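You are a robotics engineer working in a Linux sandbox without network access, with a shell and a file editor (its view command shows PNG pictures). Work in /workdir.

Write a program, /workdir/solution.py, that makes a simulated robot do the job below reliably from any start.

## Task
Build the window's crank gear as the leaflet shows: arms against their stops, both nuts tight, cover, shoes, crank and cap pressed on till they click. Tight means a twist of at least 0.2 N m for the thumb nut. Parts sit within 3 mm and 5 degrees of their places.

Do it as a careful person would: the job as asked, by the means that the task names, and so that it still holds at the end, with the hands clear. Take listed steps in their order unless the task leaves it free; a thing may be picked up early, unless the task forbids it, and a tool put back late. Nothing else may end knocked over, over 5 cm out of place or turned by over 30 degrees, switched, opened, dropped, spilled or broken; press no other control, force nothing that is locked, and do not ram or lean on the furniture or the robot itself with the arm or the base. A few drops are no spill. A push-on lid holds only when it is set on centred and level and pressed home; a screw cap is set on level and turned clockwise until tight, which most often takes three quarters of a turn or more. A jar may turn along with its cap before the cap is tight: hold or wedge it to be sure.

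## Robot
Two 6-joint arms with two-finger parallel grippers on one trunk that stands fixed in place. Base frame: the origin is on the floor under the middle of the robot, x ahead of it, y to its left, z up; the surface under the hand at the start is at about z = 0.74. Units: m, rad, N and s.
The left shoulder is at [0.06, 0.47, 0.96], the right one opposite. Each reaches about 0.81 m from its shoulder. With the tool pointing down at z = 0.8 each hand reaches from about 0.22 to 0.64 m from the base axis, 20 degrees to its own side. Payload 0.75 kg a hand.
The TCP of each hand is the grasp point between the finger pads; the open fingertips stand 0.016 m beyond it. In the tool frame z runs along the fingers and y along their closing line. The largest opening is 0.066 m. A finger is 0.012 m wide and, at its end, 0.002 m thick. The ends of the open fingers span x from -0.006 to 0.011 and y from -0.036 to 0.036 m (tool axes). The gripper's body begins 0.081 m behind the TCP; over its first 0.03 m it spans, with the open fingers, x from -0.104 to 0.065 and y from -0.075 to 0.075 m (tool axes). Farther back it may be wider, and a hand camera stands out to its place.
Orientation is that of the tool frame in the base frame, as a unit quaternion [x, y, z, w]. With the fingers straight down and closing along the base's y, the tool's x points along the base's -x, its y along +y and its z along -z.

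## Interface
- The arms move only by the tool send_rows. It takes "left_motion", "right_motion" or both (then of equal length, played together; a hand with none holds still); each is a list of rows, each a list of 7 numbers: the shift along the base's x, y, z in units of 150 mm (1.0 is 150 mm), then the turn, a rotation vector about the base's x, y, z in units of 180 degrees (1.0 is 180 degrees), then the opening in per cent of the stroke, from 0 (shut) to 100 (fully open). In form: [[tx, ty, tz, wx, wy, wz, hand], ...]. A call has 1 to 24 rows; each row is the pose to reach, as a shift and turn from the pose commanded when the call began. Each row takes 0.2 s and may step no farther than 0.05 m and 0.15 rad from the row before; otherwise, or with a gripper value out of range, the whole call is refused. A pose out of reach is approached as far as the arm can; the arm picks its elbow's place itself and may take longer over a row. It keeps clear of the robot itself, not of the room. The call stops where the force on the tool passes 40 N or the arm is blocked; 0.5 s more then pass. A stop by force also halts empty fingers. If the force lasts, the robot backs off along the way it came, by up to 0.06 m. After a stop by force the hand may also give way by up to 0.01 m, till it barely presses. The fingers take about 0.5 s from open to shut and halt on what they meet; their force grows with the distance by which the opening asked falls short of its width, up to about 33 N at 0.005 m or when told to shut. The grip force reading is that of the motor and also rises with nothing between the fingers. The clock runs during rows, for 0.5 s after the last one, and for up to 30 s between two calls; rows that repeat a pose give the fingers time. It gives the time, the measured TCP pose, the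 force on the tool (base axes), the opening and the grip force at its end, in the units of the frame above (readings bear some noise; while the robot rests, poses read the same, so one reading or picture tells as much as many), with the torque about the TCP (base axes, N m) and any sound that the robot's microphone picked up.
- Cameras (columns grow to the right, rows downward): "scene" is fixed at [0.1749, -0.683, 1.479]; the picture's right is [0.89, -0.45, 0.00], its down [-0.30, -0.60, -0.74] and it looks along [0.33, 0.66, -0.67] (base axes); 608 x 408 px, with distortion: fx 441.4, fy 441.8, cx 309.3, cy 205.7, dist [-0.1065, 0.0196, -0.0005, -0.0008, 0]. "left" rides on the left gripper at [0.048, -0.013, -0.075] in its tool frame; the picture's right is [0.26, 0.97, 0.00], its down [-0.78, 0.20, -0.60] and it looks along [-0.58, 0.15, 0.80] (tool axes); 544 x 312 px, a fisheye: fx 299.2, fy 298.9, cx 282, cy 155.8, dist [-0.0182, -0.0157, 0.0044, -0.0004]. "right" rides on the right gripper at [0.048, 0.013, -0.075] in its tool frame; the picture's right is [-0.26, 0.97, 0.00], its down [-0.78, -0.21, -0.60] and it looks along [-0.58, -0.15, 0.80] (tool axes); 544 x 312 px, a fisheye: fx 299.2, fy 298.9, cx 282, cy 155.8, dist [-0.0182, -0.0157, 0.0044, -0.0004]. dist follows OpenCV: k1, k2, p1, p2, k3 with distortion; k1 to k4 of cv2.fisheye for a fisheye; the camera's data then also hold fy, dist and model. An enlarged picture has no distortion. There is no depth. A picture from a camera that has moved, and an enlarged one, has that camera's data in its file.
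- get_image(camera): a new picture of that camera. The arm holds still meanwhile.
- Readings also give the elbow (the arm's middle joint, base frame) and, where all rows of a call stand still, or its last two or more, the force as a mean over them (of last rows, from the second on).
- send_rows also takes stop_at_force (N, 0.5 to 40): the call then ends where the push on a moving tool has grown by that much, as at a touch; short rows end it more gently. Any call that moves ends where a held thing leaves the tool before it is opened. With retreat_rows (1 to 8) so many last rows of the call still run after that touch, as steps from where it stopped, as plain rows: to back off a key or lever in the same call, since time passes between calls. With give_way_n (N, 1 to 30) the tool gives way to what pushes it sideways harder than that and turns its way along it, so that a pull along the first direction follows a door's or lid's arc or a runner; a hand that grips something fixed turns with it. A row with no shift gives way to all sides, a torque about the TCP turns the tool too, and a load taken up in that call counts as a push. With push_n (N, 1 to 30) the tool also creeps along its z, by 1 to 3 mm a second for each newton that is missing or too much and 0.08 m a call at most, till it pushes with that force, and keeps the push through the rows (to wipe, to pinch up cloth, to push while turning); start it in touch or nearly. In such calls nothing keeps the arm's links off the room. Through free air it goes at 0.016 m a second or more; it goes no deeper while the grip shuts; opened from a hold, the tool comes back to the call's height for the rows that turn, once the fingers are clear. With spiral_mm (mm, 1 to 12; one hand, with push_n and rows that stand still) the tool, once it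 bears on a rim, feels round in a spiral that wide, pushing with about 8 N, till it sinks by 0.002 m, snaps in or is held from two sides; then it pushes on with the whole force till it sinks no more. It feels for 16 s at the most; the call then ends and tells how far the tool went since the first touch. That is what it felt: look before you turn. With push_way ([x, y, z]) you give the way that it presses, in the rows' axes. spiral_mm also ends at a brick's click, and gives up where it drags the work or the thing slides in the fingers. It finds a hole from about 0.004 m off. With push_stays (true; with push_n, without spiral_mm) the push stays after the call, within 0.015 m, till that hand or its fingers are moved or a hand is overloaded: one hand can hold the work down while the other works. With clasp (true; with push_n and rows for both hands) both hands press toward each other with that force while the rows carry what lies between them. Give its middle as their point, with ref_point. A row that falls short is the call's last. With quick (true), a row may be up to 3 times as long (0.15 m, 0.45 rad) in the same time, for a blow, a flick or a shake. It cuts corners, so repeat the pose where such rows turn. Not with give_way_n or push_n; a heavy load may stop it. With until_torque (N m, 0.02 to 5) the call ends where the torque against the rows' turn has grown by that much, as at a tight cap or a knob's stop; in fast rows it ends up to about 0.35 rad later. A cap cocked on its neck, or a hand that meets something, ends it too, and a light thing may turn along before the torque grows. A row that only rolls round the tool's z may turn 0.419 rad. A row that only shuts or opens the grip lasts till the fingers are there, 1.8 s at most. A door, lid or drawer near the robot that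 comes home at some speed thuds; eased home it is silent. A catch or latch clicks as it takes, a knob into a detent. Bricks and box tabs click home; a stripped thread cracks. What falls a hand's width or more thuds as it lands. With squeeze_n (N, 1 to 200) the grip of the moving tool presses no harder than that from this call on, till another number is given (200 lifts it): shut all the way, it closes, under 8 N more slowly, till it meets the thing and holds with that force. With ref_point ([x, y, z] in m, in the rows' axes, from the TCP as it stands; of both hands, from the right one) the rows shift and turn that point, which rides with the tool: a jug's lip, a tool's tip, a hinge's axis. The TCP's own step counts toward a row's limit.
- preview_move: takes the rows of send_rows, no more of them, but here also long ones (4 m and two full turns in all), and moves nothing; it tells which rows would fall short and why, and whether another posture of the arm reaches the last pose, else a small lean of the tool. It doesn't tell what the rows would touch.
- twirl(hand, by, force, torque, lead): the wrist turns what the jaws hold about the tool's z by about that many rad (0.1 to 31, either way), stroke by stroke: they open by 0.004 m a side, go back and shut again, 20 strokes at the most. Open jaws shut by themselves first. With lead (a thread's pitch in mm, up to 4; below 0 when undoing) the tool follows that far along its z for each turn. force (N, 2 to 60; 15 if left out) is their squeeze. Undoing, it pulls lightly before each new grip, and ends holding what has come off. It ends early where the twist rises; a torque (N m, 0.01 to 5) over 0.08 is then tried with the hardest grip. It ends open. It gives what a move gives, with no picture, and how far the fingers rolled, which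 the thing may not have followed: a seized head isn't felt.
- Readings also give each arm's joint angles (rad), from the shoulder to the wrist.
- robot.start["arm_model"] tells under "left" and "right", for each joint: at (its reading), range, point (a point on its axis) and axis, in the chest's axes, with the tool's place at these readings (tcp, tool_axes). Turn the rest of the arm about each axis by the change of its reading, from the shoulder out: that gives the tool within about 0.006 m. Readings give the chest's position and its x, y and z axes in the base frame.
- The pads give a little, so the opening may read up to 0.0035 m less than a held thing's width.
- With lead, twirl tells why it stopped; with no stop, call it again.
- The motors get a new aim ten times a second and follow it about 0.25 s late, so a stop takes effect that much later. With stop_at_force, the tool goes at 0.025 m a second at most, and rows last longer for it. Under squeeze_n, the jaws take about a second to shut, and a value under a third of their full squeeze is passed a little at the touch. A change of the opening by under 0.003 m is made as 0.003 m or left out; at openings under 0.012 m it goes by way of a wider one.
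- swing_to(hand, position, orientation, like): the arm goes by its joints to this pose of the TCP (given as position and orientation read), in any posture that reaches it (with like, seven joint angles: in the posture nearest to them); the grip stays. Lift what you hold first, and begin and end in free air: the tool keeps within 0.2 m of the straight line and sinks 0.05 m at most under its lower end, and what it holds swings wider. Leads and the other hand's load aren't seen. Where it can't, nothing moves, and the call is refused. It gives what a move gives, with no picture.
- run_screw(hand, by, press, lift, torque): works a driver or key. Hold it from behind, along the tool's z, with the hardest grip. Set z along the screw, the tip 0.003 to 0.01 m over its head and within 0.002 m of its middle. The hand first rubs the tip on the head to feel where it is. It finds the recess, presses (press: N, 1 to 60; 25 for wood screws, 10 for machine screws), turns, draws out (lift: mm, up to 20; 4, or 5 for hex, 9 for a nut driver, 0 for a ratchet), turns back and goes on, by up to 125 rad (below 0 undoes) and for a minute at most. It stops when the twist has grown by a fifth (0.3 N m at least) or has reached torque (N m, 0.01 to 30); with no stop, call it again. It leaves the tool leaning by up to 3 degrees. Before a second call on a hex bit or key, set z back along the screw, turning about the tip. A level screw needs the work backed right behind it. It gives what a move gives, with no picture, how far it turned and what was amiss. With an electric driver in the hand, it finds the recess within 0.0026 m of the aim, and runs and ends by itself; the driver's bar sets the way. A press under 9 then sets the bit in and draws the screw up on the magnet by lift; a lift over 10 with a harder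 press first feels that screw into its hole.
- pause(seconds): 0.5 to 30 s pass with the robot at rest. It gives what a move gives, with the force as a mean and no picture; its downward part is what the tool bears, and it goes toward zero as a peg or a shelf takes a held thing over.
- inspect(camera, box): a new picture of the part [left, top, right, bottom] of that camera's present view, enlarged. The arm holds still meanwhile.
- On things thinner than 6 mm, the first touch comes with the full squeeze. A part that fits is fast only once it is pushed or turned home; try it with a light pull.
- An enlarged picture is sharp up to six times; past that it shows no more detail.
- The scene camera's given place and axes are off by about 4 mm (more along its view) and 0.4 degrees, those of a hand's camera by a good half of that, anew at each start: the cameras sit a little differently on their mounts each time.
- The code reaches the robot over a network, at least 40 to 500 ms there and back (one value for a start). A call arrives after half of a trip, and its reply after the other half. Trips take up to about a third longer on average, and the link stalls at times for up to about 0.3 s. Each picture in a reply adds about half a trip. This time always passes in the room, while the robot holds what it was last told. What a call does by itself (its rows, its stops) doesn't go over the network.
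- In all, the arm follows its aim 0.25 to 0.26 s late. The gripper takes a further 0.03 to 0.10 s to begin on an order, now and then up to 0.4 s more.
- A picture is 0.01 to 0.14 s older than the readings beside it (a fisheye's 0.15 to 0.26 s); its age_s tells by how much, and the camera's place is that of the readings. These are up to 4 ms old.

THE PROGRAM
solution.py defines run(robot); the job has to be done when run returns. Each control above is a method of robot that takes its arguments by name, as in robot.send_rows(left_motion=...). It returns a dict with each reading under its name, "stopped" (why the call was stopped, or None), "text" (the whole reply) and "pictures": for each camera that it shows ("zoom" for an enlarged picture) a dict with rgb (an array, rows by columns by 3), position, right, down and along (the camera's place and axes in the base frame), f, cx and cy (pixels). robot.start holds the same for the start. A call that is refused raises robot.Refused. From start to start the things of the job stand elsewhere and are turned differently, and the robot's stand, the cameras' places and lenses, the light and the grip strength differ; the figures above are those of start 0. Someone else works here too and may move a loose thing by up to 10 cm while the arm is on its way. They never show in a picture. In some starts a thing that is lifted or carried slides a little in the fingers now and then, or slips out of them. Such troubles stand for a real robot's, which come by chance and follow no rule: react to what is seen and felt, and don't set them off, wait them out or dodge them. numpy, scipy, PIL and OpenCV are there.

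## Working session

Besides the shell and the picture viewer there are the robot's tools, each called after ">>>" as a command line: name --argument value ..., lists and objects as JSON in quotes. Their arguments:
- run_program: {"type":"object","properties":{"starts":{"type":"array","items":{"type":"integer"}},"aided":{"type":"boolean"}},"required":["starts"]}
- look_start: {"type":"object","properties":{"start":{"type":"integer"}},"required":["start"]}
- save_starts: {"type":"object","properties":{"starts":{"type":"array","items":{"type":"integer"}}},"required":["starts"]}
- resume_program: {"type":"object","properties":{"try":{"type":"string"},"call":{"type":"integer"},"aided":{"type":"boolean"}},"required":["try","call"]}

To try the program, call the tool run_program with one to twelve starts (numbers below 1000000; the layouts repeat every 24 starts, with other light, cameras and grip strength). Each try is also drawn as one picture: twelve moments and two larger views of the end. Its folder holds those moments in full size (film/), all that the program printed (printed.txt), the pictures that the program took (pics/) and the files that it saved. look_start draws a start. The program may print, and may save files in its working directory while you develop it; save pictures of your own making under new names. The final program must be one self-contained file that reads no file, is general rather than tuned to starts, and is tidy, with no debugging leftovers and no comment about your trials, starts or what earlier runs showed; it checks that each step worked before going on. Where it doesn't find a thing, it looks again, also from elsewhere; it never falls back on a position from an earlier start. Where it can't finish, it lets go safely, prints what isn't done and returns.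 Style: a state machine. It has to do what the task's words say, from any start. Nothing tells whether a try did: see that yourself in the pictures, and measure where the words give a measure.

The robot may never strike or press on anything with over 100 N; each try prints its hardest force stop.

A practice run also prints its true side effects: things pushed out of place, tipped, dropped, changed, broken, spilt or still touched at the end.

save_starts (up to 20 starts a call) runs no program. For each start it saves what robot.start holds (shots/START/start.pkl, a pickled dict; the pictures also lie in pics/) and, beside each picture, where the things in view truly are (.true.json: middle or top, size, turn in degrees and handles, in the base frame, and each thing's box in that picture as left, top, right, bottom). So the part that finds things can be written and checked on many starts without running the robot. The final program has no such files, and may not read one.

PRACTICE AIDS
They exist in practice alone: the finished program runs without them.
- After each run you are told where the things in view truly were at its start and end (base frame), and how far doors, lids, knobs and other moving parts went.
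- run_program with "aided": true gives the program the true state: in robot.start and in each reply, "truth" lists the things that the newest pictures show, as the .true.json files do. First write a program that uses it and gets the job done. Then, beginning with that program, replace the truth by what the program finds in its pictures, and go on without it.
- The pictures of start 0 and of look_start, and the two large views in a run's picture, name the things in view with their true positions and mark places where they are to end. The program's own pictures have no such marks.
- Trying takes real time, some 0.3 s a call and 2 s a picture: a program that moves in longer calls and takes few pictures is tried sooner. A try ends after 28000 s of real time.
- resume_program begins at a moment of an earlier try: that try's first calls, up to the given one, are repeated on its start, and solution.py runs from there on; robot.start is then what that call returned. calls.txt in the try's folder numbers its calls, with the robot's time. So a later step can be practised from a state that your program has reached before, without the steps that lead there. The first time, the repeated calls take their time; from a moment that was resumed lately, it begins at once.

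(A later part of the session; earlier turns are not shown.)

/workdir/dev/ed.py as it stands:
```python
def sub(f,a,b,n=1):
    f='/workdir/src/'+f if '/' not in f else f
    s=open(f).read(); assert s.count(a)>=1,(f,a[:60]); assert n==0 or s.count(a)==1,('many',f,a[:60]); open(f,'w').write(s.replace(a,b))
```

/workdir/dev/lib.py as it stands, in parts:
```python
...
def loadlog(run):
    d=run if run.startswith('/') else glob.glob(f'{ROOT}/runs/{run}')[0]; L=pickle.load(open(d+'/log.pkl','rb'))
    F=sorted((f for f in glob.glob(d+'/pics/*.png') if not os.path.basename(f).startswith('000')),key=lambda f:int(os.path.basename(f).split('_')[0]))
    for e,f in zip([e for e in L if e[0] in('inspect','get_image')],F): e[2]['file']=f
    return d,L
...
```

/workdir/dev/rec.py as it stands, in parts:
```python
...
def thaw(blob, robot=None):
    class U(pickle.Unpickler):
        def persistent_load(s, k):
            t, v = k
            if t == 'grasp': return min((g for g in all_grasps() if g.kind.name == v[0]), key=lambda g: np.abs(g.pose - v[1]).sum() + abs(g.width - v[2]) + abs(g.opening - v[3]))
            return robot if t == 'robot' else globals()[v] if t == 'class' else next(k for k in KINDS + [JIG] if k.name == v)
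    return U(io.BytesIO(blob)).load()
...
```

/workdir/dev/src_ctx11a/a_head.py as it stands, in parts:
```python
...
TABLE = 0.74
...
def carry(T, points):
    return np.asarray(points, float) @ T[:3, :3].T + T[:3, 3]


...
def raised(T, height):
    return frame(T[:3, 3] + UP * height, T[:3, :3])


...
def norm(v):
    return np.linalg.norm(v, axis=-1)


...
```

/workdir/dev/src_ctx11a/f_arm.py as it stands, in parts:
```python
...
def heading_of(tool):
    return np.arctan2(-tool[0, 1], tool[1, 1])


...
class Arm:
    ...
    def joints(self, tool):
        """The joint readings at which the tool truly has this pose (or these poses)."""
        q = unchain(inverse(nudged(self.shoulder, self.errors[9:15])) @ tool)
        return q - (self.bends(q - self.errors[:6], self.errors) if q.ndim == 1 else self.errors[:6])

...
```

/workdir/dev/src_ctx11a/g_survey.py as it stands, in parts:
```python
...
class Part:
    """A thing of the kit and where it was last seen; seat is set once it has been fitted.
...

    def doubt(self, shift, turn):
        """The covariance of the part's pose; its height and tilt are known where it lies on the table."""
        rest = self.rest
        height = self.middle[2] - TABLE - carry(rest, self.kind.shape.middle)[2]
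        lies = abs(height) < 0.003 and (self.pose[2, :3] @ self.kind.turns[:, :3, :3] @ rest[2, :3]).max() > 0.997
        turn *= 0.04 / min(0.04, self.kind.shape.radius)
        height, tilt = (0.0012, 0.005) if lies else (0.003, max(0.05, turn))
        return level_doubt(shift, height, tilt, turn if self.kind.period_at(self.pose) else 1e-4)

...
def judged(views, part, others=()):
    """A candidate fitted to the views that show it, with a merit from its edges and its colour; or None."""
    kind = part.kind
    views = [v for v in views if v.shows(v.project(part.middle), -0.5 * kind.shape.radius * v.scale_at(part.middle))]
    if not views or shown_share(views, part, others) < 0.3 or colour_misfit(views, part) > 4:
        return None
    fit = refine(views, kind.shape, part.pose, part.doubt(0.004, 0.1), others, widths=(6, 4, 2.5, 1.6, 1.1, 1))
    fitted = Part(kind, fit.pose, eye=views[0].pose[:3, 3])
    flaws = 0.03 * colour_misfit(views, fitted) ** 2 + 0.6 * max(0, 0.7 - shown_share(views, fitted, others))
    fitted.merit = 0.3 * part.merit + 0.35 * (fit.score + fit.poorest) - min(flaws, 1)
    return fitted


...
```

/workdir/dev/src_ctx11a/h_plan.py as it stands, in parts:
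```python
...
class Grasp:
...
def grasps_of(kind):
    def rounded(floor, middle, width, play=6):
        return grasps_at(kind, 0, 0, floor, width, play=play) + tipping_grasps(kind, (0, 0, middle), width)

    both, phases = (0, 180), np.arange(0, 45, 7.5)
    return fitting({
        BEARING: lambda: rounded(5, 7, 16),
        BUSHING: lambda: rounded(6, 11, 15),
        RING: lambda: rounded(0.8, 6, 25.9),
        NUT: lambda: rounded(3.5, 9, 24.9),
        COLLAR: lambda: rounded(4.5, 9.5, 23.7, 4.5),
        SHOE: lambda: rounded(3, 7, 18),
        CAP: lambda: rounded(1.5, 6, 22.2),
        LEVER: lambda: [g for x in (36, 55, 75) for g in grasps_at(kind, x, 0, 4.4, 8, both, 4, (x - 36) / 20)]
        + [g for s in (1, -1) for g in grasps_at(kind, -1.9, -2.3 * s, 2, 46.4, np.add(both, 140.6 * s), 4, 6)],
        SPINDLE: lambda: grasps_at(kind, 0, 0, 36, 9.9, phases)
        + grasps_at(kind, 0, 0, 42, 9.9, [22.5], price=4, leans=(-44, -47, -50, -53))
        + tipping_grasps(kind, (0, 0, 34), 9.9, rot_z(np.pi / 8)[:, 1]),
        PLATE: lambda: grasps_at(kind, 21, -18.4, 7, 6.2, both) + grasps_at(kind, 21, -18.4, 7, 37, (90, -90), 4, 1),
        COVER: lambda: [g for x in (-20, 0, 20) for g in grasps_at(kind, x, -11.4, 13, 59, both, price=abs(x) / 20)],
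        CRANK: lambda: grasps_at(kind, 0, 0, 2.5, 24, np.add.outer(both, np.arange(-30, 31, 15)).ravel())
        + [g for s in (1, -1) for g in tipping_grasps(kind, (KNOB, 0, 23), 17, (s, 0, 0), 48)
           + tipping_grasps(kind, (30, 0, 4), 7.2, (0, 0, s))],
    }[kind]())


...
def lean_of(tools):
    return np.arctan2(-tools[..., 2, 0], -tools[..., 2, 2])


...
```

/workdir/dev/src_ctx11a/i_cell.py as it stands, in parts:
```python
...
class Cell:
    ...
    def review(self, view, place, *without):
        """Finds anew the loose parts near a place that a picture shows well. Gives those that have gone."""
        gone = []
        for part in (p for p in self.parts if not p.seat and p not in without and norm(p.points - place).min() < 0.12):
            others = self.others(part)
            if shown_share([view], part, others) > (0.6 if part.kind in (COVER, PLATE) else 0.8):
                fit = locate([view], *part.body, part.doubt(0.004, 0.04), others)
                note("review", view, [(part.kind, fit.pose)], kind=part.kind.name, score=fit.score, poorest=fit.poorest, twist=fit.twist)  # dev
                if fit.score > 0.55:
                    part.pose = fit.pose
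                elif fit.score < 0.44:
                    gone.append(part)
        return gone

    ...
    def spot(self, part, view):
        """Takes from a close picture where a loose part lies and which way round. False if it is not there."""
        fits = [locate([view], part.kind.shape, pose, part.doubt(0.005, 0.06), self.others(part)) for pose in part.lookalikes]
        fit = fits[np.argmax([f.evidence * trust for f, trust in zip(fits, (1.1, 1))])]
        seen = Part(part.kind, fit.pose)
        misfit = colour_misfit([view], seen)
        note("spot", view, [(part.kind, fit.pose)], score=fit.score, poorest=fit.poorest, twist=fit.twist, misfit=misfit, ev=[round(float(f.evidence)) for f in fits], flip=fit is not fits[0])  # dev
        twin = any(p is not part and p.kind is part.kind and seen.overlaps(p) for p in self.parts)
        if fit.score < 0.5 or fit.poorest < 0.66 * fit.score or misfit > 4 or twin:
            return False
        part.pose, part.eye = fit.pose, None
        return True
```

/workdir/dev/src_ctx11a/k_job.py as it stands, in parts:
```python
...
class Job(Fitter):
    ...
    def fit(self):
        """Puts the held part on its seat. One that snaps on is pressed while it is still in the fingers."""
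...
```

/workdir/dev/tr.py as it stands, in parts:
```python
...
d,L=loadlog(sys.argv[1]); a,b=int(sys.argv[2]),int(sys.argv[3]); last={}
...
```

```bash
cd /workdir/dev; cut -c1-150 /tmp/mc.txt | head -30; sed -n '/^class Kind/,$p' ../src/c_shapes.py | head -90
```

```text
('top plate', 0, 'front') 3/3 3s   OK: [' late:l5(30,30)']
('toothed arm', 0, 'front') 3/3 6s   OK: ['  arm:l9(30,30)']
('crank', 0, 'front') 3/3 1s   OK: [' rank:l2(17,17)']
('crank', 1, 'front') 3/3 12s   OK: [' rank:l3(10,10) rank:l8(48,-37) rank:l2(17,17)']
('crank', 2, 'front') 3/3 14s   OK: [' rank:l9(48,-37) rank:l2(17,17)']
('spindle', 0, 'front') 3/3 1s   OK: [' ndle:l1(17,17)']
('spindle', 1, 'front') 3/3 33s   OK: [' ndle:r3(-0,-0) ndle:l13(47,-53)']
('thumb nut', 0, 'front') 3/3 9s   OK: ['  nut:r3(35,35)']
('thumb nut', 1, 'front') 3/3 82s   OK: ['  nut:l5(-30,34)  nut:r2(30,30)']
('thumb nut', 2, 'front') 0/3 10s  k9 (-115,-223) hold1| k5 (225,-204) hold1| k9 (-101,-83) hold1  OK: []
('collar', 0, 'front') 3/3 1s   OK: [' llar:l2(17,17)']
('collar', 1, 'front') 3/3 12s   OK: [' llar:l5(-30,34) llar:l1(24,24)']
('collar', 2, 'front') 0/3 17s  k9 (-115,-223) hold1| k5 (225,-204) hold1| k9 (-101,-83) hold1  OK: []
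('spacer ring', 0, 'front') 3/3 2s   OK: [' ring:r6(40,40)']
('spacer ring', 1, 'front') 3/3 12s   OK: [' ring:l4(-30,34) ring:l3(30,30)']
('cap', 0, 'front') 3/3 0s   OK: [' cap:l2(17,17)']
('cap', 1, 'front') 3/3 17s   OK: [' cap:l2(-40,24) cap:l1(17,17)']
('cap', 2, 'front') 0/3 11s  k9 (-115,-223) hold1| k5 (225,-204) hold1| k9 (-101,-83) hold1  OK: []
('bushing', 0, 'front') 3/3 6s   OK: [' hing:r6(40,40)']
('bushing', 1, 'front') 3/3 22s   OK: [' hing:l9(-27,49) hing:l3(30,30)']
('bushing', 2, 'front') 3/3 27s   OK: [' hing:l8(45,-31) hing:r6(42,-34) hing:l3(30,30)']
('shoe', 0, 'front') 3/3 2s   OK: [' shoe:r4(35,35)']
('shoe', 1, 'front') 3/3 25s   OK: [' shoe:l2(-40,24) shoe:r2(24,24)']
('shoe', 2, 'front') 3/3 33s   OK: [' shoe:r7(45,-31) shoe:r10(-40,50)']
('bearing', 0, 'front') 3/3 8s   OK: [' ring:l5(40,40)']
('bearing', 1, 'front') 3/3 17s   OK: [' ring:l8(30,-34) ring:l1(17,17)']
('top plate', 0, 'side') 3/3 5s   OK: [' late:r2(17,17) late:l5(30,30)']
('toothed arm', 0, 'side') 3/3 12s   OK: ['  arm:l10(30,30)']
('crank', 0, 'side') 3/3 6s   OK: [' rank:r1(10,10) rank:l1(17,17)']
('crank', 1, 'side') 3/3 12s   OK: [' rank:r9(48,-37) rank:l1(17,17)']
class Kind:
    """A sort of part. It looks the same again after a turn by its period (0: after any turn).

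    Its rests are the ways in which it can lie: upright first, then tipped by (pitch, roll, spin) in degrees.
    A round one may also come to lean against something, and falls into each rest from a landing that is tipped farther."""

    def __init__(self, name, shape, colour, count=1, period=0.0, tipped=()):
        self.name, self.shape, self.colour, self.count, self.period = name, shape, np.array(colour), count, period
        self.rests = [self.lying(*angles) for angles in [(0, 0, 0), *tipped]]
        self.landings = self.rests if period else [self.lying(pitch, 0, 0) for pitch in (26, 104, 180)[:len(self.rests)]]
        self.leanings = [] if period else [self.lying(pitch, 0, 0) for pitch in (30, 60, 122, 150)[:4 if HEADLONG in tipped else 2]]
        self.turns = np.array([frame(axes=rot_z(a)) for a in np.arange(0, WHOLE - 1e-3, period or WHOLE / 48)])

    def lying(self, *angles):
        axes = Rotation.from_euler("YXZ", angles, degrees=True).as_matrix()
        return frame(-UP * (self.shape.sample @ axes[2]).min(), axes)

    def period_at(self, pose):
        """The turn about the upright after which it looks the same at this pose."""
        return self.period if abs(pose[2, 2]) > 0.95 else WHOLE


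WHOLE = 2 * np.pi
SIDEWAYS, HEADLONG = (90, 0, 0), (180, 0, 0)
JIG = Kind("jig", jig_shape(), (150, 130, 110), period=WHOLE)
BEARING = Kind("bearing", turned((4.4, 0), (8, 0, 0.5), (8, 12, 0.45), (4.4, 12, 0.9)), (85, 50, 24), tipped=[SIDEWAYS])
BUSHING = Kind("bushing", turned((4.45, 0), (10.8, 0), (10.8, 2), (7.5, 2), (7.5, 17.5, 0.4), (4.45, 17.5)),
               (135, 132, 118), 2, tipped=[(102, 0, 0), HEADLONG])
LEVER = Kind("toothed arm", arm_shape(), (120, 120, 120), 2, WHOLE)
RING = Kind("spacer ring", turned((8.1, 0), (13, 0, 0.45), (13, 8, 0.45), (8.1, 8, 0.4)), (45, 45, 45), 2,
            tipped=[SIDEWAYS])
SPINDLE = Kind("spindle", spindle_shape(), (62, 64, 58), period=WHOLE / 8, tipped=[(99.5, 0, 22.5)])
PLATE = Kind("top plate", plate_shape(), (145, 146, 146), period=WHOLE)
NUT = Kind("thumb nut", turned((4.5, 0), (8, 0), (8, 4.2), (12.53, 4.2), (12.53, 14.05), (4.5, 14.05)), (140, 108, 32), 2,
           tipped=[SIDEWAYS, HEADLONG])
COLLAR = Kind("collar", turned((5.4, 0), (7.75, 0, 0.9), (7.75, 5.3), (11.85, 5.3), (11.85, 13.9), (5.4, 13.9)),
              (135, 54, 45), tipped=[SIDEWAYS, HEADLONG])
SHOE = Kind("shoe", turned((0, 9.5), (3.3, 9.5), (3.3, 0), (9, 0), (9, 13, 1), (0, 13)), (59, 97, 143), 2,
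            tipped=[SIDEWAYS, HEADLONG])
COVER = Kind("cover", Shape(Prism(box(-83.9, 83.9, -40.9, 18.1), 0, 24, [(*BORE, 6.3)])), (180, 184, 180), period=WHOLE)
CRANK = Kind("crank", crank_shape(), (140, 143, 140), period=WHOLE, tipped=[(5.3, 85.5, 0), (5.3, -85.5, 0)])
CAP = Kind("cap", turned((0, 8), (4.5, 8), (4.5, 0), (11, 0), (11, 9.9), (6.5, 11.7), (0, 12.5)), (88, 90, 98),
           tipped=[SIDEWAYS, HEADLONG])
KINDS = [COVER, PLATE, LEVER, CRANK, SPINDLE, NUT, COLLAR, RING, CAP, BUSHING, SHOE, BEARING]
SNAPS = (COVER, SHOE, CRANK, CAP)
BOARD = Shape(Wire([[(-210.5, 0, 2), (210.5, 0, 2)], *([(x, 0, 2), (x, 125, 218.5)] for x in (-210.5, 210.5))]))


def finger_shape(opening):
    """Both fingers and their carriage in the tool's frame."""
    corners = np.array([(-1.6, -0.4, 16.5), (10.6, -0.4, 16.5), (-1.6, 2.5, 16.5), (10.6, 2.5, 16.5), (-28, 6.8, -56),
                        (33, 6.8, -56), (-25, 22, -42), (30, 22, -42), (-30, 22, -76), (33, 22, -76)]) * MM
    return Shape(*(Hull((corners + [0, opening / 2, 0]) * [1, s, 1]) for s in (1, -1)))


def finger_edges(opening):
    """The edges of the fingers' inner faces that the hand's camera sees against the table."""
    y = 496.5 * opening - 0.1
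    return Shape(Wire([[(x0, s * (y + y0), z0), (x1, s * (y + y1), z1)] for s in (1, -1) for x0, y0, z0, x1, y1, z1
                       in [(-1.63, 0.15, 14.5, -15.93, 4.18, -25), (-0.1, 0, 16, 4.5, 0, 16)]]))


def casing(low, high, step):
    """Points (mm) on those faces of a box on the hand that can come down on something."""
    grid = np.stack(np.meshgrid(*(np.linspace(a, b, 2 + int((b - a) / step)) for a, b in zip(low, high))), -1)
    return [p for p in grid.reshape(-1, 3) if p[2] == high[2] or p[0] in (low[0], high[0])]


def camera_points(outward):
    return np.array(casing((36, -13 * outward - 14, -100), (67, -13 * outward + 14, -73), 6)) * MM


@functools.cache
def hand_points(opening):
    """Points on the fingers and on the body of the hand, in the tool's frame."""
    points = []
    for z in (16.5, 14, 11, 7, 2, -4, -11, -19, -28, -38, -48, -58):
        back, front, thick = (np.interp(z, [-56, -42, 2.5, 16.5], sizes)
                              for sizes in ([-28, -23, -6.3, -1.4], [33, 28, 11.5, 10.3], [22, 22, 3.4, 2.3]))
        for x, y, side in itertools.product(np.linspace(back, front, 3 + int((front - back) / 8)), (0, thick), (1, -1)):
            points.append((x, side * (opening / 2 / MM + y), z))
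    return np.array(points + casing((-22, -78, -100), (22, 78, -76), 10) + casing((-132, -26, -150), (-68, 26, -92), 11)) * MM


FINGER_POINTS = int((hand_points(0)[:, 2] > -0.06).sum())
```

```bash
cd /workdir/dev; cat > a_tmp.py <<'E'
from ed import sub
sub('g_survey.py','''    def doubt(self, shift, turn):''','''    def seen_at(self, pose):
        """Takes a pose from a picture, which tells the height less well than the table under the part does."""
        height = carry(pose, self.kind.shape.sample)[:, 2].min() - TABLE
        self.pose = raised(pose, -height * (height < 0.003))

    def doubt(self, shift, turn):''')
sub('g_survey.py','''    fitted = Part(kind, fit.pose, eye=views[0].pose[:3, 3])
''','''    fitted = Part(kind, fit.pose, eye=views[0].pose[:3, 3])
''')
sub('g_survey.py','''- min(flaws, 1)
''','''- min(flaws, 1)
    fitted.seen_at(fit.pose)
''')
sub('i_cell.py','''                    part.pose = fit.pose
''','''                    part.seen_at(fit.pose)
''')
sub('i_cell.py','''        part.pose, part.eye = fit.pose, None
''','''        part.seen_at(fit.pose)
        part.eye = None
''')
sub('h_plan.py','NUT: lambda: rounded(3.5, 9, 24.9)','NUT: lambda: rounded(3.5, 7, 24.9)')
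sub('h_plan.py','COLLAR: lambda: rounded(4.5, 9.5, 23.7, 4.5)','COLLAR: lambda: rounded(4.5, 7.3, 23.7, 4.5)')
sub('h_plan.py','CAP: lambda: rounded(1.5, 6, 22.2)','CAP: lambda: rounded(1.5, 5.5, 22.2)')
E
python a_tmp.py; (timeout 400 python t_mc.py 2 front nut collar cap 2>&1 | cut -c1-150 > /tmp/mc2.txt &) ; grep -n "=====.*plate" ../runs/025_start{73,81}/notes.txt | cut -c1-140; awk '/=====.*top plate/{c++} c==1' ../runs/025_start73/notes.txt | cut -c1-150 | head -90
```

```text
../runs/025_start73/notes.txt:266:359 665s ===== kind=top plate moves=[('left', 5.9)] lean=23.90
../runs/025_start73/notes.txt:351:473 863s ===== kind=top plate moves=[('left', 6.2)] lean=23.81
../runs/025_start81/notes.txt:328:456 904s ===== kind=top plate moves=[('left', 4.5)] lean=23.97
../runs/025_start81/notes.txt:416:574 1116s ===== kind=top plate moves=[('left', 6.3)] lean=24.33
../runs/025_start81/notes.txt:504:707 1360s ===== kind=top plate moves=[('left', 8.3)] lean=24.29
../runs/025_start81/notes.txt:520:718 1388s ===== kind=top plate moves=[('left', 0.2), ('mat', 0)] lean=0.15
../runs/025_start81/notes.txt:539:742 1432s ===== kind=top plate moves=[('left', 5.2)] lean=29.84
359 665s ===== kind=top plate moves=[('left', 5.9)] lean=23.90
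359 @fetch
361 670s take score=0.85 twist=[-0.2 0.9 -0.1 0.6 4.9 -6.8] swell=0.1m
363 673s take score=0.74 twist=[-0.4 1.1 -0.2 1.0 2.1 -7.5] swell=0.1m
368 680s take score=0.71 twist=[-0.6 1.0 0.0 2.0 3.8 -7.3] swell=0.2m
368 680s landed miss=[-0.9 0.2 -0.8]
369 682s closed width=[6.2] want=6.2m
371 684s study score=0.67 twist=[0.2 -0.3 -0.3 -4.6 -20.4 3.9] lscore=0.68 width=[6.2]
371 @fit
373 688s sight 
373 688s study score=0.57 twist=[0.1 0.1 -0.3 -18.2 -30.1 1.1] lscore=0.58 width=[6.2]
375 690s sight 
375 690s study score=0.49 twist=[0.4 -0.1 -0.3 -7.7 -3.0 -2.2] lscore=0.50 width=[6.2]
375 690s guide score=0 twist=[0.0 0.0 0.0 0.0 0.0 0.0] count=0 aside=[0.0 0.0 72.0]
380 700s peck spot=[0.0 0.0] was=[-0.8 -0.6 0.4] now=[-0.5 -0.4 -1.8] force=[-2.9 2.7 1.4]
381 701s peck spot=[0.0 0.0] was=[-0.5 -0.4 -1.8] now=[0.8 -1.0 -5.8] force=[-11.5 9.2 -1.3]
381 701s down planned=40.3m off=[0.8 -1.0 39.0 -1.8 4.4 -2.5] force=[-11.5 9.2 -1.3]
382 703s down planned=36.8m off=[1.2 -0.5 35.2 -4.3 -0.0 -3.4] force=[2.0 -2.8 0.5]
383 705s down planned=33.3m off=[1.0 -1.0 32.3 -4.2 -0.7 -3.9] force=[2.0 -2.7 0.6]
384 706s down planned=29.8m off=[1.3 -1.1 29.8 -4.1 -2.1 -5.3] force=[-6.3 5.8 -0.2]
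385 708s down planned=27.8m off=[0.5 -1.5 27.0 -0.1 1.9 -4.5] force=[-2.7 2.2 0.4]
386 708s sight 
386 708s study score=0.50 twist=[0.1 -0.1 -0.6 -8.7 -18.4 1.1] lscore=0.51 width=[6.2]
391 717s peck spot=[0.0 0.0] was=[-2.0 -1.1 0.3] now=[0.6 -0.0 -0.7] force=[2.1 -0.9 1.0]
392 719s peck spot=[0.0 0.0] was=[0.6 -0.0 -0.7] now=[0.7 0.3 -0.9] force=[-13.5 11.3 2.6]
393 720s peck spot=[0.0 0.0] was=[0.7 0.3 -0.9] now=[0.8 0.5 -0.6] force=[-12.4 12.5 3.1]
394 722s peck spot=[0.0 0.0] was=[0.8 0.5 -0.6] now=[1.5 2.1 -0.1] force=[-12.2 12.2 1.7]
395 722s sight score=0.86 twist=[0.2 0.0 -0.0 -0.1 -0.5 0.1] count=29
395 722s study score=0.48 twist=[0.0 -0.1 -0.6 -9.0 -15.9 -0.8] lscore=0.48 width=[6.2]
400 732s peck spot=[-0.2 0.2] was=[-1.1 0.5 -2.9] now=[-0.1 0.8 -3.1] force=[3.0 -1.8 0.3]
400 732s down planned=14.3m off=[0.0 0.0 13.7 -1.7 -2.8 -1.7] force=[3.0 -1.8 0.3]
401 734s down planned=10.8m off=[0.9 0.6 14.5 -2.2 -1.5 -3.3] force=[-14.6 13.3 2.5]
402 734s sight 
402 734s study score=0.49 twist=[0.0 -0.1 -0.6 -8.3 -14.4 1.0] lscore=0.49 width=[6.2]
407 744s peck spot=[-0.2 0.2] was=[-1.4 0.6 1.6] now=[-0.1 0.7 -0.3] force=[-2.7 2.5 1.0]
408 746s peck spot=[-0.2 0.2] was=[-0.1 0.7 -0.3] now=[0.8 1.2 -2.5] force=[-6.1 6.7 0.6]
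408 746s down planned=12.3m off=[0.0 0.0 14.3 -1.5 -1.6 -3.5] force=[-6.1 6.7 0.6]
409 747s down planned=8.8m off=[-0.3 -0.0 12.0 2.1 1.6 -2.6] force=[-13.9 11.1 1.1]
410 749s down planned=5.3m off=[-0.2 -0.0 6.3 0.4 -0.5 -2.6] force=[-4.2 3.4 1.9]
411 751s down planned=1.8m off=[0.0 0.0 4.2 0.7 -0.9 -3.7] force=[-3.1 3.0 3.3]
412 752s down planned=-1.7m off=[0.0 0.1 3.8 0.8 -1.4 -4.4] force=[-4.1 3.8 6.7]
413 752s sight score=0.83 twist=[-0.1 1.8 -2.6 7.4 1.3 -2.7] count=56
413 752s study score=0.54 twist=[-0.4 0.1 0.3 3.8 1.6 9.7] lscore=0.53 width=[6.2]
418 762s peck spot=[0.0 0.0] was=[0.7 0.0 1.8] now=[1.1 0.4 -0.1] force=[3.7 -2.9 1.9]
419 764s peck spot=[0.0 0.0] was=[1.1 0.4 -0.1] now=[2.5 0.9 -0.1] force=[-8.7 7.9 2.2]
420 764s sight score=0.78 twist=[0.0 1.1 -0.8 6.3 2.4 0.1] count=58
420 764s study score=0.44 twist=[0.1 -0.1 -0.5 -0.5 -10.9 7.2] lscore=0.45 width=[6.5]
425 775s peck spot=[-0.2 0.0] was=[2.5 0.0 4.0] now=[2.5 0.1 1.2] force=[-0.8 -0.7 3.9]
426 775s sight score=0.70 twist=[-0.7 0.1 -0.8 4.1 -4.0 -3.9] count=68
426 775s study score=0.45 twist=[-0.1 0.2 -0.1 2.4 -5.2 5.5] lscore=0.46 width=[6.2]
431 785s peck spot=[-0.2 0.0] was=[2.4 0.4 3.9] now=[2.4 0.2 2.3] force=[-1.9 0.9 3.5]
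432 785s sight score=0.87 twist=[0.0 0.4 -1.5 1.8 -1.5 -1.1] count=50
432 785s study score=0.45 twist=[-0.2 0.1 0.2 -2.6 -5.2 10.2] lscore=0.43 width=[6.2]
437 795s peck spot=[-0.2 0.0] was=[2.8 0.2 5.6] now=[2.9 0.2 3.9] force=[4.8 -5.4 5.1]
438 795s sight score=0.87 twist=[-0.4 -0.3 -0.3 1.4 -2.6 -1.6] count=51
438 795s study score=0.46 twist=[-0.2 0.0 0.1 -7.0 -8.8 15.9] lscore=0.46 width=[6.5]
443 806s peck spot=[-0.2 0.0] was=[2.4 0.4 7.3] now=[2.6 0.5 4.3] force=[5.7 -6.5 7.2]
444 806s sight score=0.84 twist=[-0.4 -0.4 -0.2 1.3 -2.9 0.0] count=51
444 806s study score=0.45 twist=[-0.2 -0.0 -0.1 -17.1 -15.0 19.9] lscore=0.41 width=[6.5]
449 816s peck spot=[-0.2 0.0] was=[1.9 0.9 4.3] now=[2.0 1.0 4.1] force=[6.1 -6.9 11.1]
450 816s sight score=0.78 twist=[-0.6 1.0 0.1 -6.1 -3.9 1.4] count=65
450 816s study score=0.48 twist=[-0.3 -0.3 -0.1 -30.0 -10.7 20.5] lscore=0.46 width=[6.5]
455 826s peck spot=[-0.2 0.0] was=[2.6 0.7 3.6] now=[2.7 0.9 3.7] force=[4.2 -7.1 5.6]
455 826s SETBACK text=the top plate does not go in
455 @recover
456 831s down planned=0.0m off=[-2.0 -2.3 -3.6 7.0 9.2 -2.4] force=[0.7 -1.0 1.5]
457 832s down planned=-3.5m off=[-2.3 -2.2 -6.8 6.4 9.0 0.4] force=[0.2 -0.6 1.3]
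458 834s down planned=-7.0m off=[-2.6 -2.1 -10.0 7.1 8.8 2.0] force=[-0.4 -0.9 2.2]
459 835s down planned=-10.5m off=[-2.7 -1.7 -13.5 7.5 7.6 6.5] force=[0.2 -0.8 1.8]
460 837s down planned=-14.0m off=[-2.9 -1.9 -16.5 8.0 8.3 6.5] force=[-0.8 1.4 2.7]
461 838s down planned=-17.5m off=[-0.4 -0.6 -17.0 -3.8 1.0 3.0] force=[-3.3 4.1 11.2]
462 840s down planned=-21.0m off=[2.2 1.3 -17.5 -12.7 -5.0 1.5] force=[-8.9 6.4 19.9]
466 @choose
466 @search
466 @choose
466 @search
469 854s review kind=crank score=0.73 poorest=0.57 twist=[-0.5 -1.1 -0.5 -1.1 -0.5 21.9]
469 854s scan found=[('top plate', 0.79)]
469 @choose
469 @verify
471 860s spot score=0.88 poorest=0.84 twist=[1.4 -1.1 0.7 -7.0 1.5 -2.3] misfit=0.35 ev=[263, 126] flip=False
471 @choose
471 @pick
471 @look
473 863s spot score=0.88 poorest=0.85 twist=[0.1 0.3 0.2 -3.5 0.9 -0.2] misfit=0.41 ev=[267, 127] flip=False
```

```bash
cd /workdir/dev; cat tr.py | head -20; python tr.py 025_start73 395 450 plate | cut -c1-160 | head -12; awk '/=====.*top plate/{c++} c==1||c==2' ../runs/025_start81/notes.txt | grep -E "down|sight|study|SETB|====|guide" | cut -c1-130 | awk 'NR<=22 || (NR>48 && NR<72)'; python see.py 025_start73 386:study 413:study 438:study s=1.5 w=0 c=2
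```

```text
"""tr.py RUN FROM TO NAME.. : true poses (jig frame, mm) whenever they change"""
from lib import *
d,L=loadlog(sys.argv[1]); a,b=int(sys.argv[2]),int(sys.argv[3]); last={}
J=jobat(L,10**6).jig.pose
T0=[t for t in L[0][2]['truth'] if 'jig' in t['name'] or 'gear base' in t['name']] if isinstance(L[0][2].get('truth'),list) else []
for e in L:
    if e[0]!='note' and e[2].get('truth') and e[3]<=b:
        tt=e[2]['truth']; tt=tt['things'] if isinstance(tt,dict) else tt
        for t in tt:
            if any(n in t['name'] for n in sys.argv[4:]):
                p=carry(inverse(J),t['centre'])*1e3; key=t['name']; v=np.r_[p,t.get('turn',t.get('yaw_deg',0)),t.get('tilt_deg',t.get('tilt',0)) or 0]
                if not any(np.abs(v-w).max()<0.6 for w in last.setdefault(key,[])):
                    last[key]=last[key][-1:]+[v]
                    if e[3]>=a: print(e[3],key[-8:],v.round(1))
396 op plate [-2.2 -9.7 78.   0.   2. ]
397 op plate [-3.2 -7.7 72.   0.   1. ]
398 op plate [-3.2 -7.7 68.   0.   2. ]
399 op plate [-2.2 -6.7 64.   0.   1. ]
400 op plate [-2.3 -5.7 63.   0.   1. ]
401 op plate [-1.3 -5.7 64.   0.   1. ]
403 op plate [-0.2 -6.7 79.   0.   1. ]
404 op plate [-2.3 -4.7 73.   0.   1. ]
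405 op plate [-3.2 -7.7 68.   0.   1. ]
406 op plate [-3.2 -6.7 68.   0.   1. ]
407 op plate [-2.3 -5.7 66.   0.   1. ]
408 op plate [-1.3 -5.7 64.   0.   1. ]
456 904s ===== kind=top plate moves=[('left', 4.5)] lean=23.97
468 922s study score=0.68 twist=[0.2 -0.4 -0.1 -4.6 -9.8 6.0] lscore=0.68 width=[6.2]
470 927s sight 
470 927s study score=0.61 twist=[0.2 -0.3 -0.1 -3.3 -7.9 3.3] lscore=0.61 width=[6.2]
472 929s sight 
472 929s study score=0.64 twist=[0.3 -0.3 -0.0 -5.3 -2.5 0.8] lscore=0.64 width=[6.2]
472 929s guide score=0 twist=[0.0 0.0 0.0 0.0 0.0 0.0] count=0 aside=[0.0 0.0 72.0]
478 941s down planned=40.3m off=[1.0 1.1 40.0 -1.2 -6.2 0.3] force=[-4.2 3.3 -0.4]
479 943s down planned=36.8m off=[1.7 0.2 38.4 -4.1 -4.0 -2.5] force=[-1.4 1.2 1.5]
480 945s down planned=33.3m off=[1.5 -0.4 34.2 -3.3 -2.2 -3.0] force=[2.7 -1.8 1.7]
481 946s down planned=29.8m off=[1.8 -0.3 30.8 -4.2 -1.4 -2.4] force=[-2.4 2.5 0.5]
482 948s down planned=27.8m off=[2.2 0.1 30.5 -5.3 -3.7 -2.4] force=[1.7 -1.1 1.5]
483 948s sight score=0.72 twist=[0.0 0.2 -1.2 1.6 1.6 0.1] count=61
483 948s study score=0.52 twist=[0.2 -0.3 -0.2 -0.7 -10.5 5.3] lscore=0.52 width=[6.2]
491 962s sight score=0.77 twist=[0.3 -0.1 0.3 -1.4 -0.9 0.3] count=68
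491 962s study score=0.50 twist=[0.2 -0.1 -0.2 3.4 -2.7 0.7] lscore=0.50 width=[6.2]
497 974s down planned=12.3m off=[0.0 0.0 12.9 -2.2 1.4 -3.4] force=[-0.8 1.6 1.1]
498 976s down planned=8.8m off=[0.0 0.1 12.7 -2.5 0.9 -3.0] force=[-3.9 4.5 2.9]
499 976s sight score=0.87 twist=[0.0 -0.0 -0.0 0.1 -0.4 -1.3] count=43
499 976s study score=0.44 twist=[0.2 -0.1 -0.2 3.6 -9.6 1.8] lscore=0.45 width=[6.2]
509 993s sight score=0.91 twist=[0.2 0.4 -1.2 2.2 0.8 -0.1] count=58
509 993s study score=0.43 twist=[0.1 -0.5 -0.5 -53.4 3.5 24.4] lscore=0.46 width=[6.4]
563 1092s down planned=-24.5m off=[1.3 2.5 -18.5 -9.6 0.8 6.1] force=[-5.9 6.2 22.7]
574 1116s ===== kind=top plate moves=[('left', 6.3)] lean=24.33
586 1136s study score=0.71 twist=[0.0 -0.6 0.2 -6.7 -13.1 2.7] lscore=0.71 width=[6.2]
588 1141s sight 
588 1141s study score=0.61 twist=[0.1 -0.3 0.2 -16.7 -19.3 -3.8] lscore=0.61 width=[6.2]
590 1143s sight 
590 1143s study score=0.57 twist=[0.0 -0.3 -0.1 -5.5 -18.4 -3.2] lscore=0.57 width=[6.2]
590 1143s guide score=0 twist=[0.0 0.0 0.0 0.0 0.0 0.0] count=0 aside=[0.0 0.0 72.0]
597 1156s sight 
597 1156s study score=0.55 twist=[0.0 -0.0 0.2 66.6 -6.5 -9.4] lscore=0.53 width=[6.2]
597 1156s guide score=0 twist=[0.0 0.0 0.0 0.0 0.0 0.0] count=0 aside=[0.0 0.0 72.0]
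605 1170s sight 
605 1170s study score=0.33 twist=[0.3 0.2 1.0 22.3 -3.2 12.7] lscore=0.59 SLID=[0.7 1.7 5.9 223.0 1.4 -13.3] width=[6.2]
605 1170s guide score=0 twist=[0.0 0.0 0.0 0.0 0.0 0.0] count=0 aside=[0.0 0.0 72.0]
612 1183s sight 
612 1183s study score=0.61 twist=[-0.1 0.1 -0.1 12.2 -1.9 -2.2] lscore=0.61 width=[6.2]
612 1183s guide score=0 twist=[0.0 0.0 0.0 0.0 0.0 0.0] count=0 aside=[0.0 0.0 72.0]
619 1195s sight 
619 1195s study score=0.28 twist=[-0.0 0.0 0.2 9.7 5.5 30.9] lscore=0.67 SLID=[-0.2 1.3 3.4 157.6 -7.0 4.0] width=[6.2]
619 1195s guide score=0 twist=[0.0 0.0 0.0 0.0 0.0 0.0] count=0 aside=[0.0 0.0 72.0]
624 1206s down planned=42.3m off=[-1.9 -0.3 40.2 2.5 6.6 -4.5] force=[1.9 -2.0 0.5]
625 1208s down planned=38.8m off=[-0.5 2.6 39.5 -5.4 -6.5 2.8] force=[-6.7 4.7 0.4]
626 1210s down planned=35.3m off=[-0.2 2.7 35.8 -4.8 -6.8 4.7] force=[2.2 -0.2 0.8]
```

View /tmp/m.png

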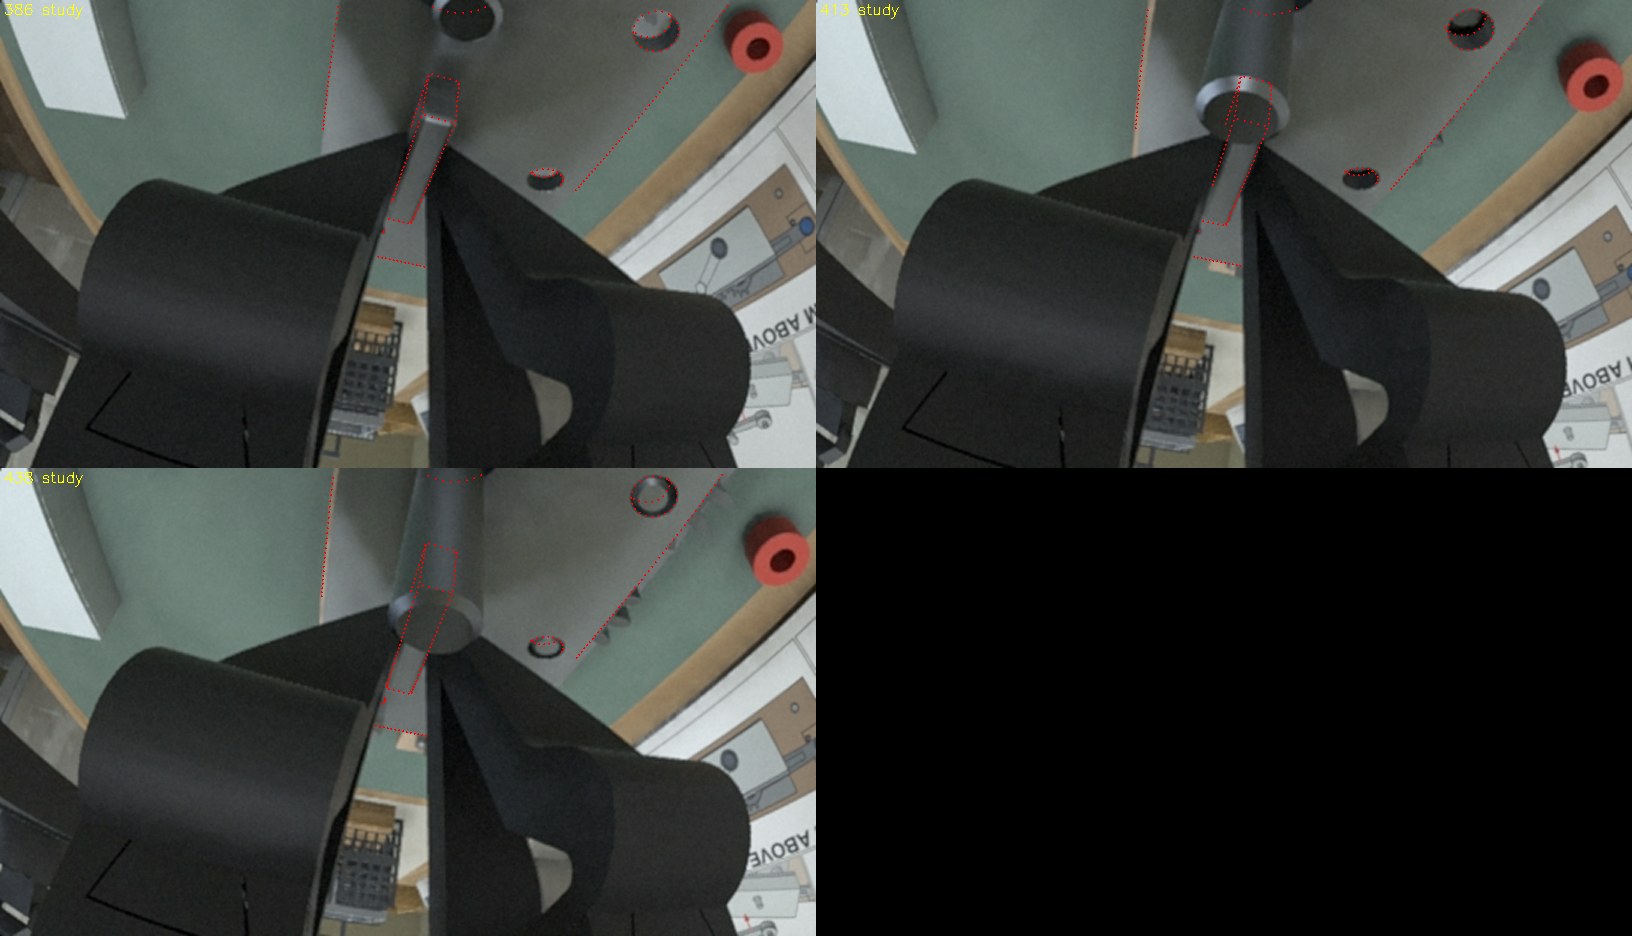

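```bash
cd /workdir/dev; cat > a_tmp.py <<'E'
from see import *
import glob
for r in sorted(glob.glob('/workdir/runs/022_*')+glob.glob('/workdir/runs/025_*')):
    run=os.path.basename(r); d,L=loadlog(run)
    idx=[i for i,e in enumerate(L) if e[0]=='note' and e[2]=='state' and e[1]['state']=='fit']
    for i in idx:
        k=[e for e in L[:i] if e[2]=='====='][-1][1]
        if k['kind']!='top plate': continue
        seg=list(itertools.takewhile(lambda e:e[2]!='state',L[i+1:])); j=thaw(L[i][1]['blob']); m=j['move']; T=m.goal@m.grasp.pose; q=m.arm.joints(T)
        pk=sum(e[2]=='sight' for e in seg)-1; sg=[e[1].get('count',0) for e in seg if e[2]=='sight']
        dn=[e[1]['off'] for e in seg if e[2]=='down']
        print(run[2:3],run[9:],m.arm.side[0],f'w{m.grasp.width*1e3:.0f} hd{np.degrees(heading_of(T)):.0f} ln{np.degrees(lean_of(T)):.0f} el{q[2]:.2f} tries{pk} sight',sg[:6],'end',(dn[-1][:3]*1e3).round(1) if dn else None,'FAIL' if any(e[2]=='SETBACK' for e in seg) else '')
E
python a_tmp.py; python tr.py 025_start73 409 416 plate | tr '\n' ';'; echo; python tr.py 025_start73 300 460 spindle | tr '\n' ';'| cut -c1-900; cat /tmp/mc2.txt
```

```text
2 0 r w6 hd90 ln30 el1.03 tries2 sight [0, 0, 0] end [ 1.6 -0.1 -0.5] 
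2 10 r w6 hd91 ln30 el1.01 tries2 sight [0, 0, 0] end [ 0.5 -0.3 -0. ] 
2 11 l w37 hd0 ln30 el0.93 tries2 sight [417, 446, 416] end [1.1 0.1 0.5] 
2 2 r w6 hd90 ln35 el1.12 tries2 sight [0, 0, 0] end [ 1.3  1.6 -0.6] 
2 25 l w6 hd-90 ln24 el0.82 tries2 sight [0, 0, 32] end [ 0.4  0.6 -1.7] 
2 28 r w6 hd90 ln35 el1.30 tries2 sight [0, 0, 0] end [ 0.4 -1.8 -0.4] 
2 3 r w37 hd0 ln30 el1.14 tries2 sight [301, 355, 371] end [0.5 0.5 1. ] 
2 5 l w37 hd0 ln40 el0.90 tries2 sight [500, 500, 500] end [ 0.2 -0.5  0.4] 
2 6 l w6 hd-90 ln24 el0.87 tries2 sight [0, 0, 30] end [ 1.3  0.7 -0.4] 
2 8 l w6 hd-90 ln24 el0.78 tries2 sight [0, 0, 30] end [ 0.8  0.8 -0.2] 
2 9 l w6 hd-90 ln24 el0.78 tries3 sight [0, 0, 0, 100] end [0.2 0.1 0.2] 
5 73 l w6 hd-90 ln24 el0.81 tries11 sight [0, 0, 0, 29, 0, 56] end [0.  0.1 3.8] FAIL
5 73 l w37 hd-0 ln24 el0.89 tries2 sight [491, 500, 500] end [ 1.3 -0.   0.9] 
5 74 r w6 hd90 ln35 el1.12 tries-1 sight [] end None FAIL
5 74 r w6 hd90 ln30 el1.05 tries2 sight [0, 0, 0] end [ 0.4 -0.6  0.1] 
5 75 r w37 hd0 ln30 el1.14 tries2 sight [404, 380, 420] end [1.  0.4 0.6] 
5 76 r w6 hd90 ln35 el1.30 tries2 sight [0, 0, 0] end [ 1.2 -0.1  0.5] 
5 77 l w37 hd0 ln40 el0.89 tries2 sight [500, 500, 397] end [ 0.4 -0.5  0.3] 
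5 78 l w6 hd-90 ln24 el0.87 tries2 sight [0, 0, 29] end [-0.  -0.1 -0.9] 
5 80 l w6 hd-90 ln24 el0.78 tries2 sight [0, 0, 0] end [ 1.   1.3 -0.4] 
5 81 l w6 hd-90 ln24 el0.79 tries11 sight [0, 0, 61, 68, 43, 58] end [0.4 0.6 3.4] FAIL
5 81 l w6 hd-90 ln24 el0.80 tries15 sight [0, 0, 0, 0, 0, 0] end [-1.3  0.3 26.7] FAIL
5 81 l w37 hd-0 ln30 el0.97 tries2 sight [469, 475, 494] end [0.1 0.3 0.6] 
5 82 r w6 hd90 ln30 el1.00 tries-1 sight [] end None FAIL
5 82 r w6 hd90 ln35 el1.08 tries4 sight [0, 0, 0, 82, 93] end [ 0.1 -0.  -0.2] 
409 op plate [-1.3 -5.7 61.   0.   1. ];410 op plate [-1.3 -5.7 56.   0.   1. ];411 op plate [-1.3 -5.7 54.   0.   1. ];414 op plate [-1.2 -6.7 62.   0.   1. ];415 op plate [-3.3 -5.7 57.   0.   1. ];416 op plate [-2.3 -5.7 54.   0.   1. ];
338  spindle [-298.7   94.8   36.     0.     0. ];339  spindle [-298.7   93.8   54.     0.     0. ];341  spindle [-22.2 -21.8  83.    0.    0. ];343  spindle [-22.2 -20.8  72.    0.    0. ];345  spindle [-21.2 -21.8  71.    0.    0. ];346  spindle [-21.2 -20.8  66.    0.    0. ];347  spindle [-22.2 -21.8  61.    0.    0. ];348  spindle [-23.2 -20.8  60.    0.    0. ];349  spindle [-22.2 -21.8  56.    0.    0. ];350  spindle [-22.2 -21.8  53.    0.    0. ];351  spindle [-22.2 -21.8  50.    0.    0. ];352  spindle [-21.2 -20.8  50.    0.    0. ];353  spindle [-21.2 -20.8  50.    0.    1. ];354  spindle [-21.2 -19.8  50.    0.    2. ];355  spindle [-22.2 -20.8  50.    0.    0. ];
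```

```bash
cd /workdir/dev; cat > a_tmp.py <<'E'
from see import *
import glob
S=collections.defaultdict(list)
for r in sorted(glob.glob('/workdir/runs/025_*')):
    d,L=loadlog(os.path.basename(r)); k=None
    for e in L:
        if e[0]!='note': continue
        if e[2]=='=====': k=e[1]['kind']
        if e[2]=='state': st=e[1]['state']
        if e[2]=='sight':
            n=e[1]; S[k if st=='fit' else st].append((n.get('count',0),norm(n['twist'][:3])*1e3 if 'twist' in n else 0))
for k,v in S.items(): v=np.array(v); print(k,len(v),'none',(v[:,0]==0).sum(),'count pct',np.percentile(v[v[:,0]>0,0],[0,5,25,50]).round())
A=np.vstack(list(S.values()))
for a,b in ((1,60),(60,100),(100,150),(150,250),(250,600)): m=(A[:,0]>=a)&(A[:,0]<b); print(a,b,m.sum(),np.percentile(A[m,1],[50,90,100]).round(1) if m.any() else '')
E
python a_tmp.py; sed -n '504,522p' ../runs/025_start81/notes.txt | cut -c1-140; cat /tmp/mc2.txt
```

```text
bearing 29 none 0 count pct [500. 500. 500. 500.]
check 198 none 2 count pct [138. 192. 343. 500.]
bushing 66 none 0 count pct [424. 456. 500. 500.]
toothed arm 57 none 0 count pct [273. 347. 391. 415.]
spacer ring 46 none 0 count pct [355. 447. 498. 500.]
spindle 19 none 0 count pct [466. 495. 500. 500.]
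top plate 69 none 36 count pct [29. 36. 50. 65.]
thumb nut 36 none 0 count pct [303. 311. 410. 500.]
screw 164 none 0 count pct [193. 222. 300. 348.]
collar 27 none 0 count pct [280. 339. 371. 454.]
707 1360s ===== kind=top plate moves=[('left', 8.3)] lean=24.29
707 @fetch
709 1367s take score=0.16 twist=[-2.9 0.5 -3.1 -26.4 32.7 10.5] swell=-0.3m
709 1367s SETBACK text=the top plate is not under the hand
709 @recover
711 @choose
711 @search
714 1377s scan found=[('top plate', 0.71)]
714 @choose
714 @verify
716 1382s spot score=0.83 poorest=0.81 twist=[0.2 0.2 0.8 -3.8 -5.6 -2.8] misfit=0.49 ev=[241, 102] flip=False
716 @choose
716 @pick
716 @look
718 1388s spot score=0.82 poorest=0.69 twist=[-0.8 -0.3 0.7 1.4 4.6 4.7] misfit=0.18 ev=[237, 87] flip=False
718 1388s review kind=crank score=0.80 poorest=0.69 twist=[0.6 -0.9 0.4 -0.9 -2.7 0.3]
718 1388s ===== kind=top plate moves=[('left', 0.2), ('mat', 0)] lean=0.15
718 @fetch
720 1395s take score=0.87 twist=[-0.6 0.2 -0.9 -12.0 -45.3 1.3] swell=-0.1mTraceback (most recent call last):
  File "/workdir/dev/a_tmp.py", line 12, in <module>
    for k,v in S.items(): v=np.array(v); print(k,len(v),'none',(v[:,0]==0).sum(),'count pct',np.percentile(v[v[:,0]>0,0],[0,5,25,50]).round())
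                                                                                             ~~~~~~~~~~~~~^^^^^^^^^^^^^^^^^^^^^^^^^^^
    return _quantile_unchecked(
        a, q, axis, out, overwrite_input, method, keepdims, weights)
    return _ureduce(a,
                    func=_quantile_ureduce_func,
    ...<5 lines>...
                    overwrite_input=overwrite_input,
                    method=method)
    r = func(a, **kwargs)
    result = _quantile(arr,
                       quantiles=q,
    ...<2 lines>...
                       out=out,
                       weights=wgt)
    previous = arr[previous_indexes]
               ~~~^^^^^^^^^^^^^^^^^^
IndexError: index -1 is out of bounds for axis 0 with size 0
```

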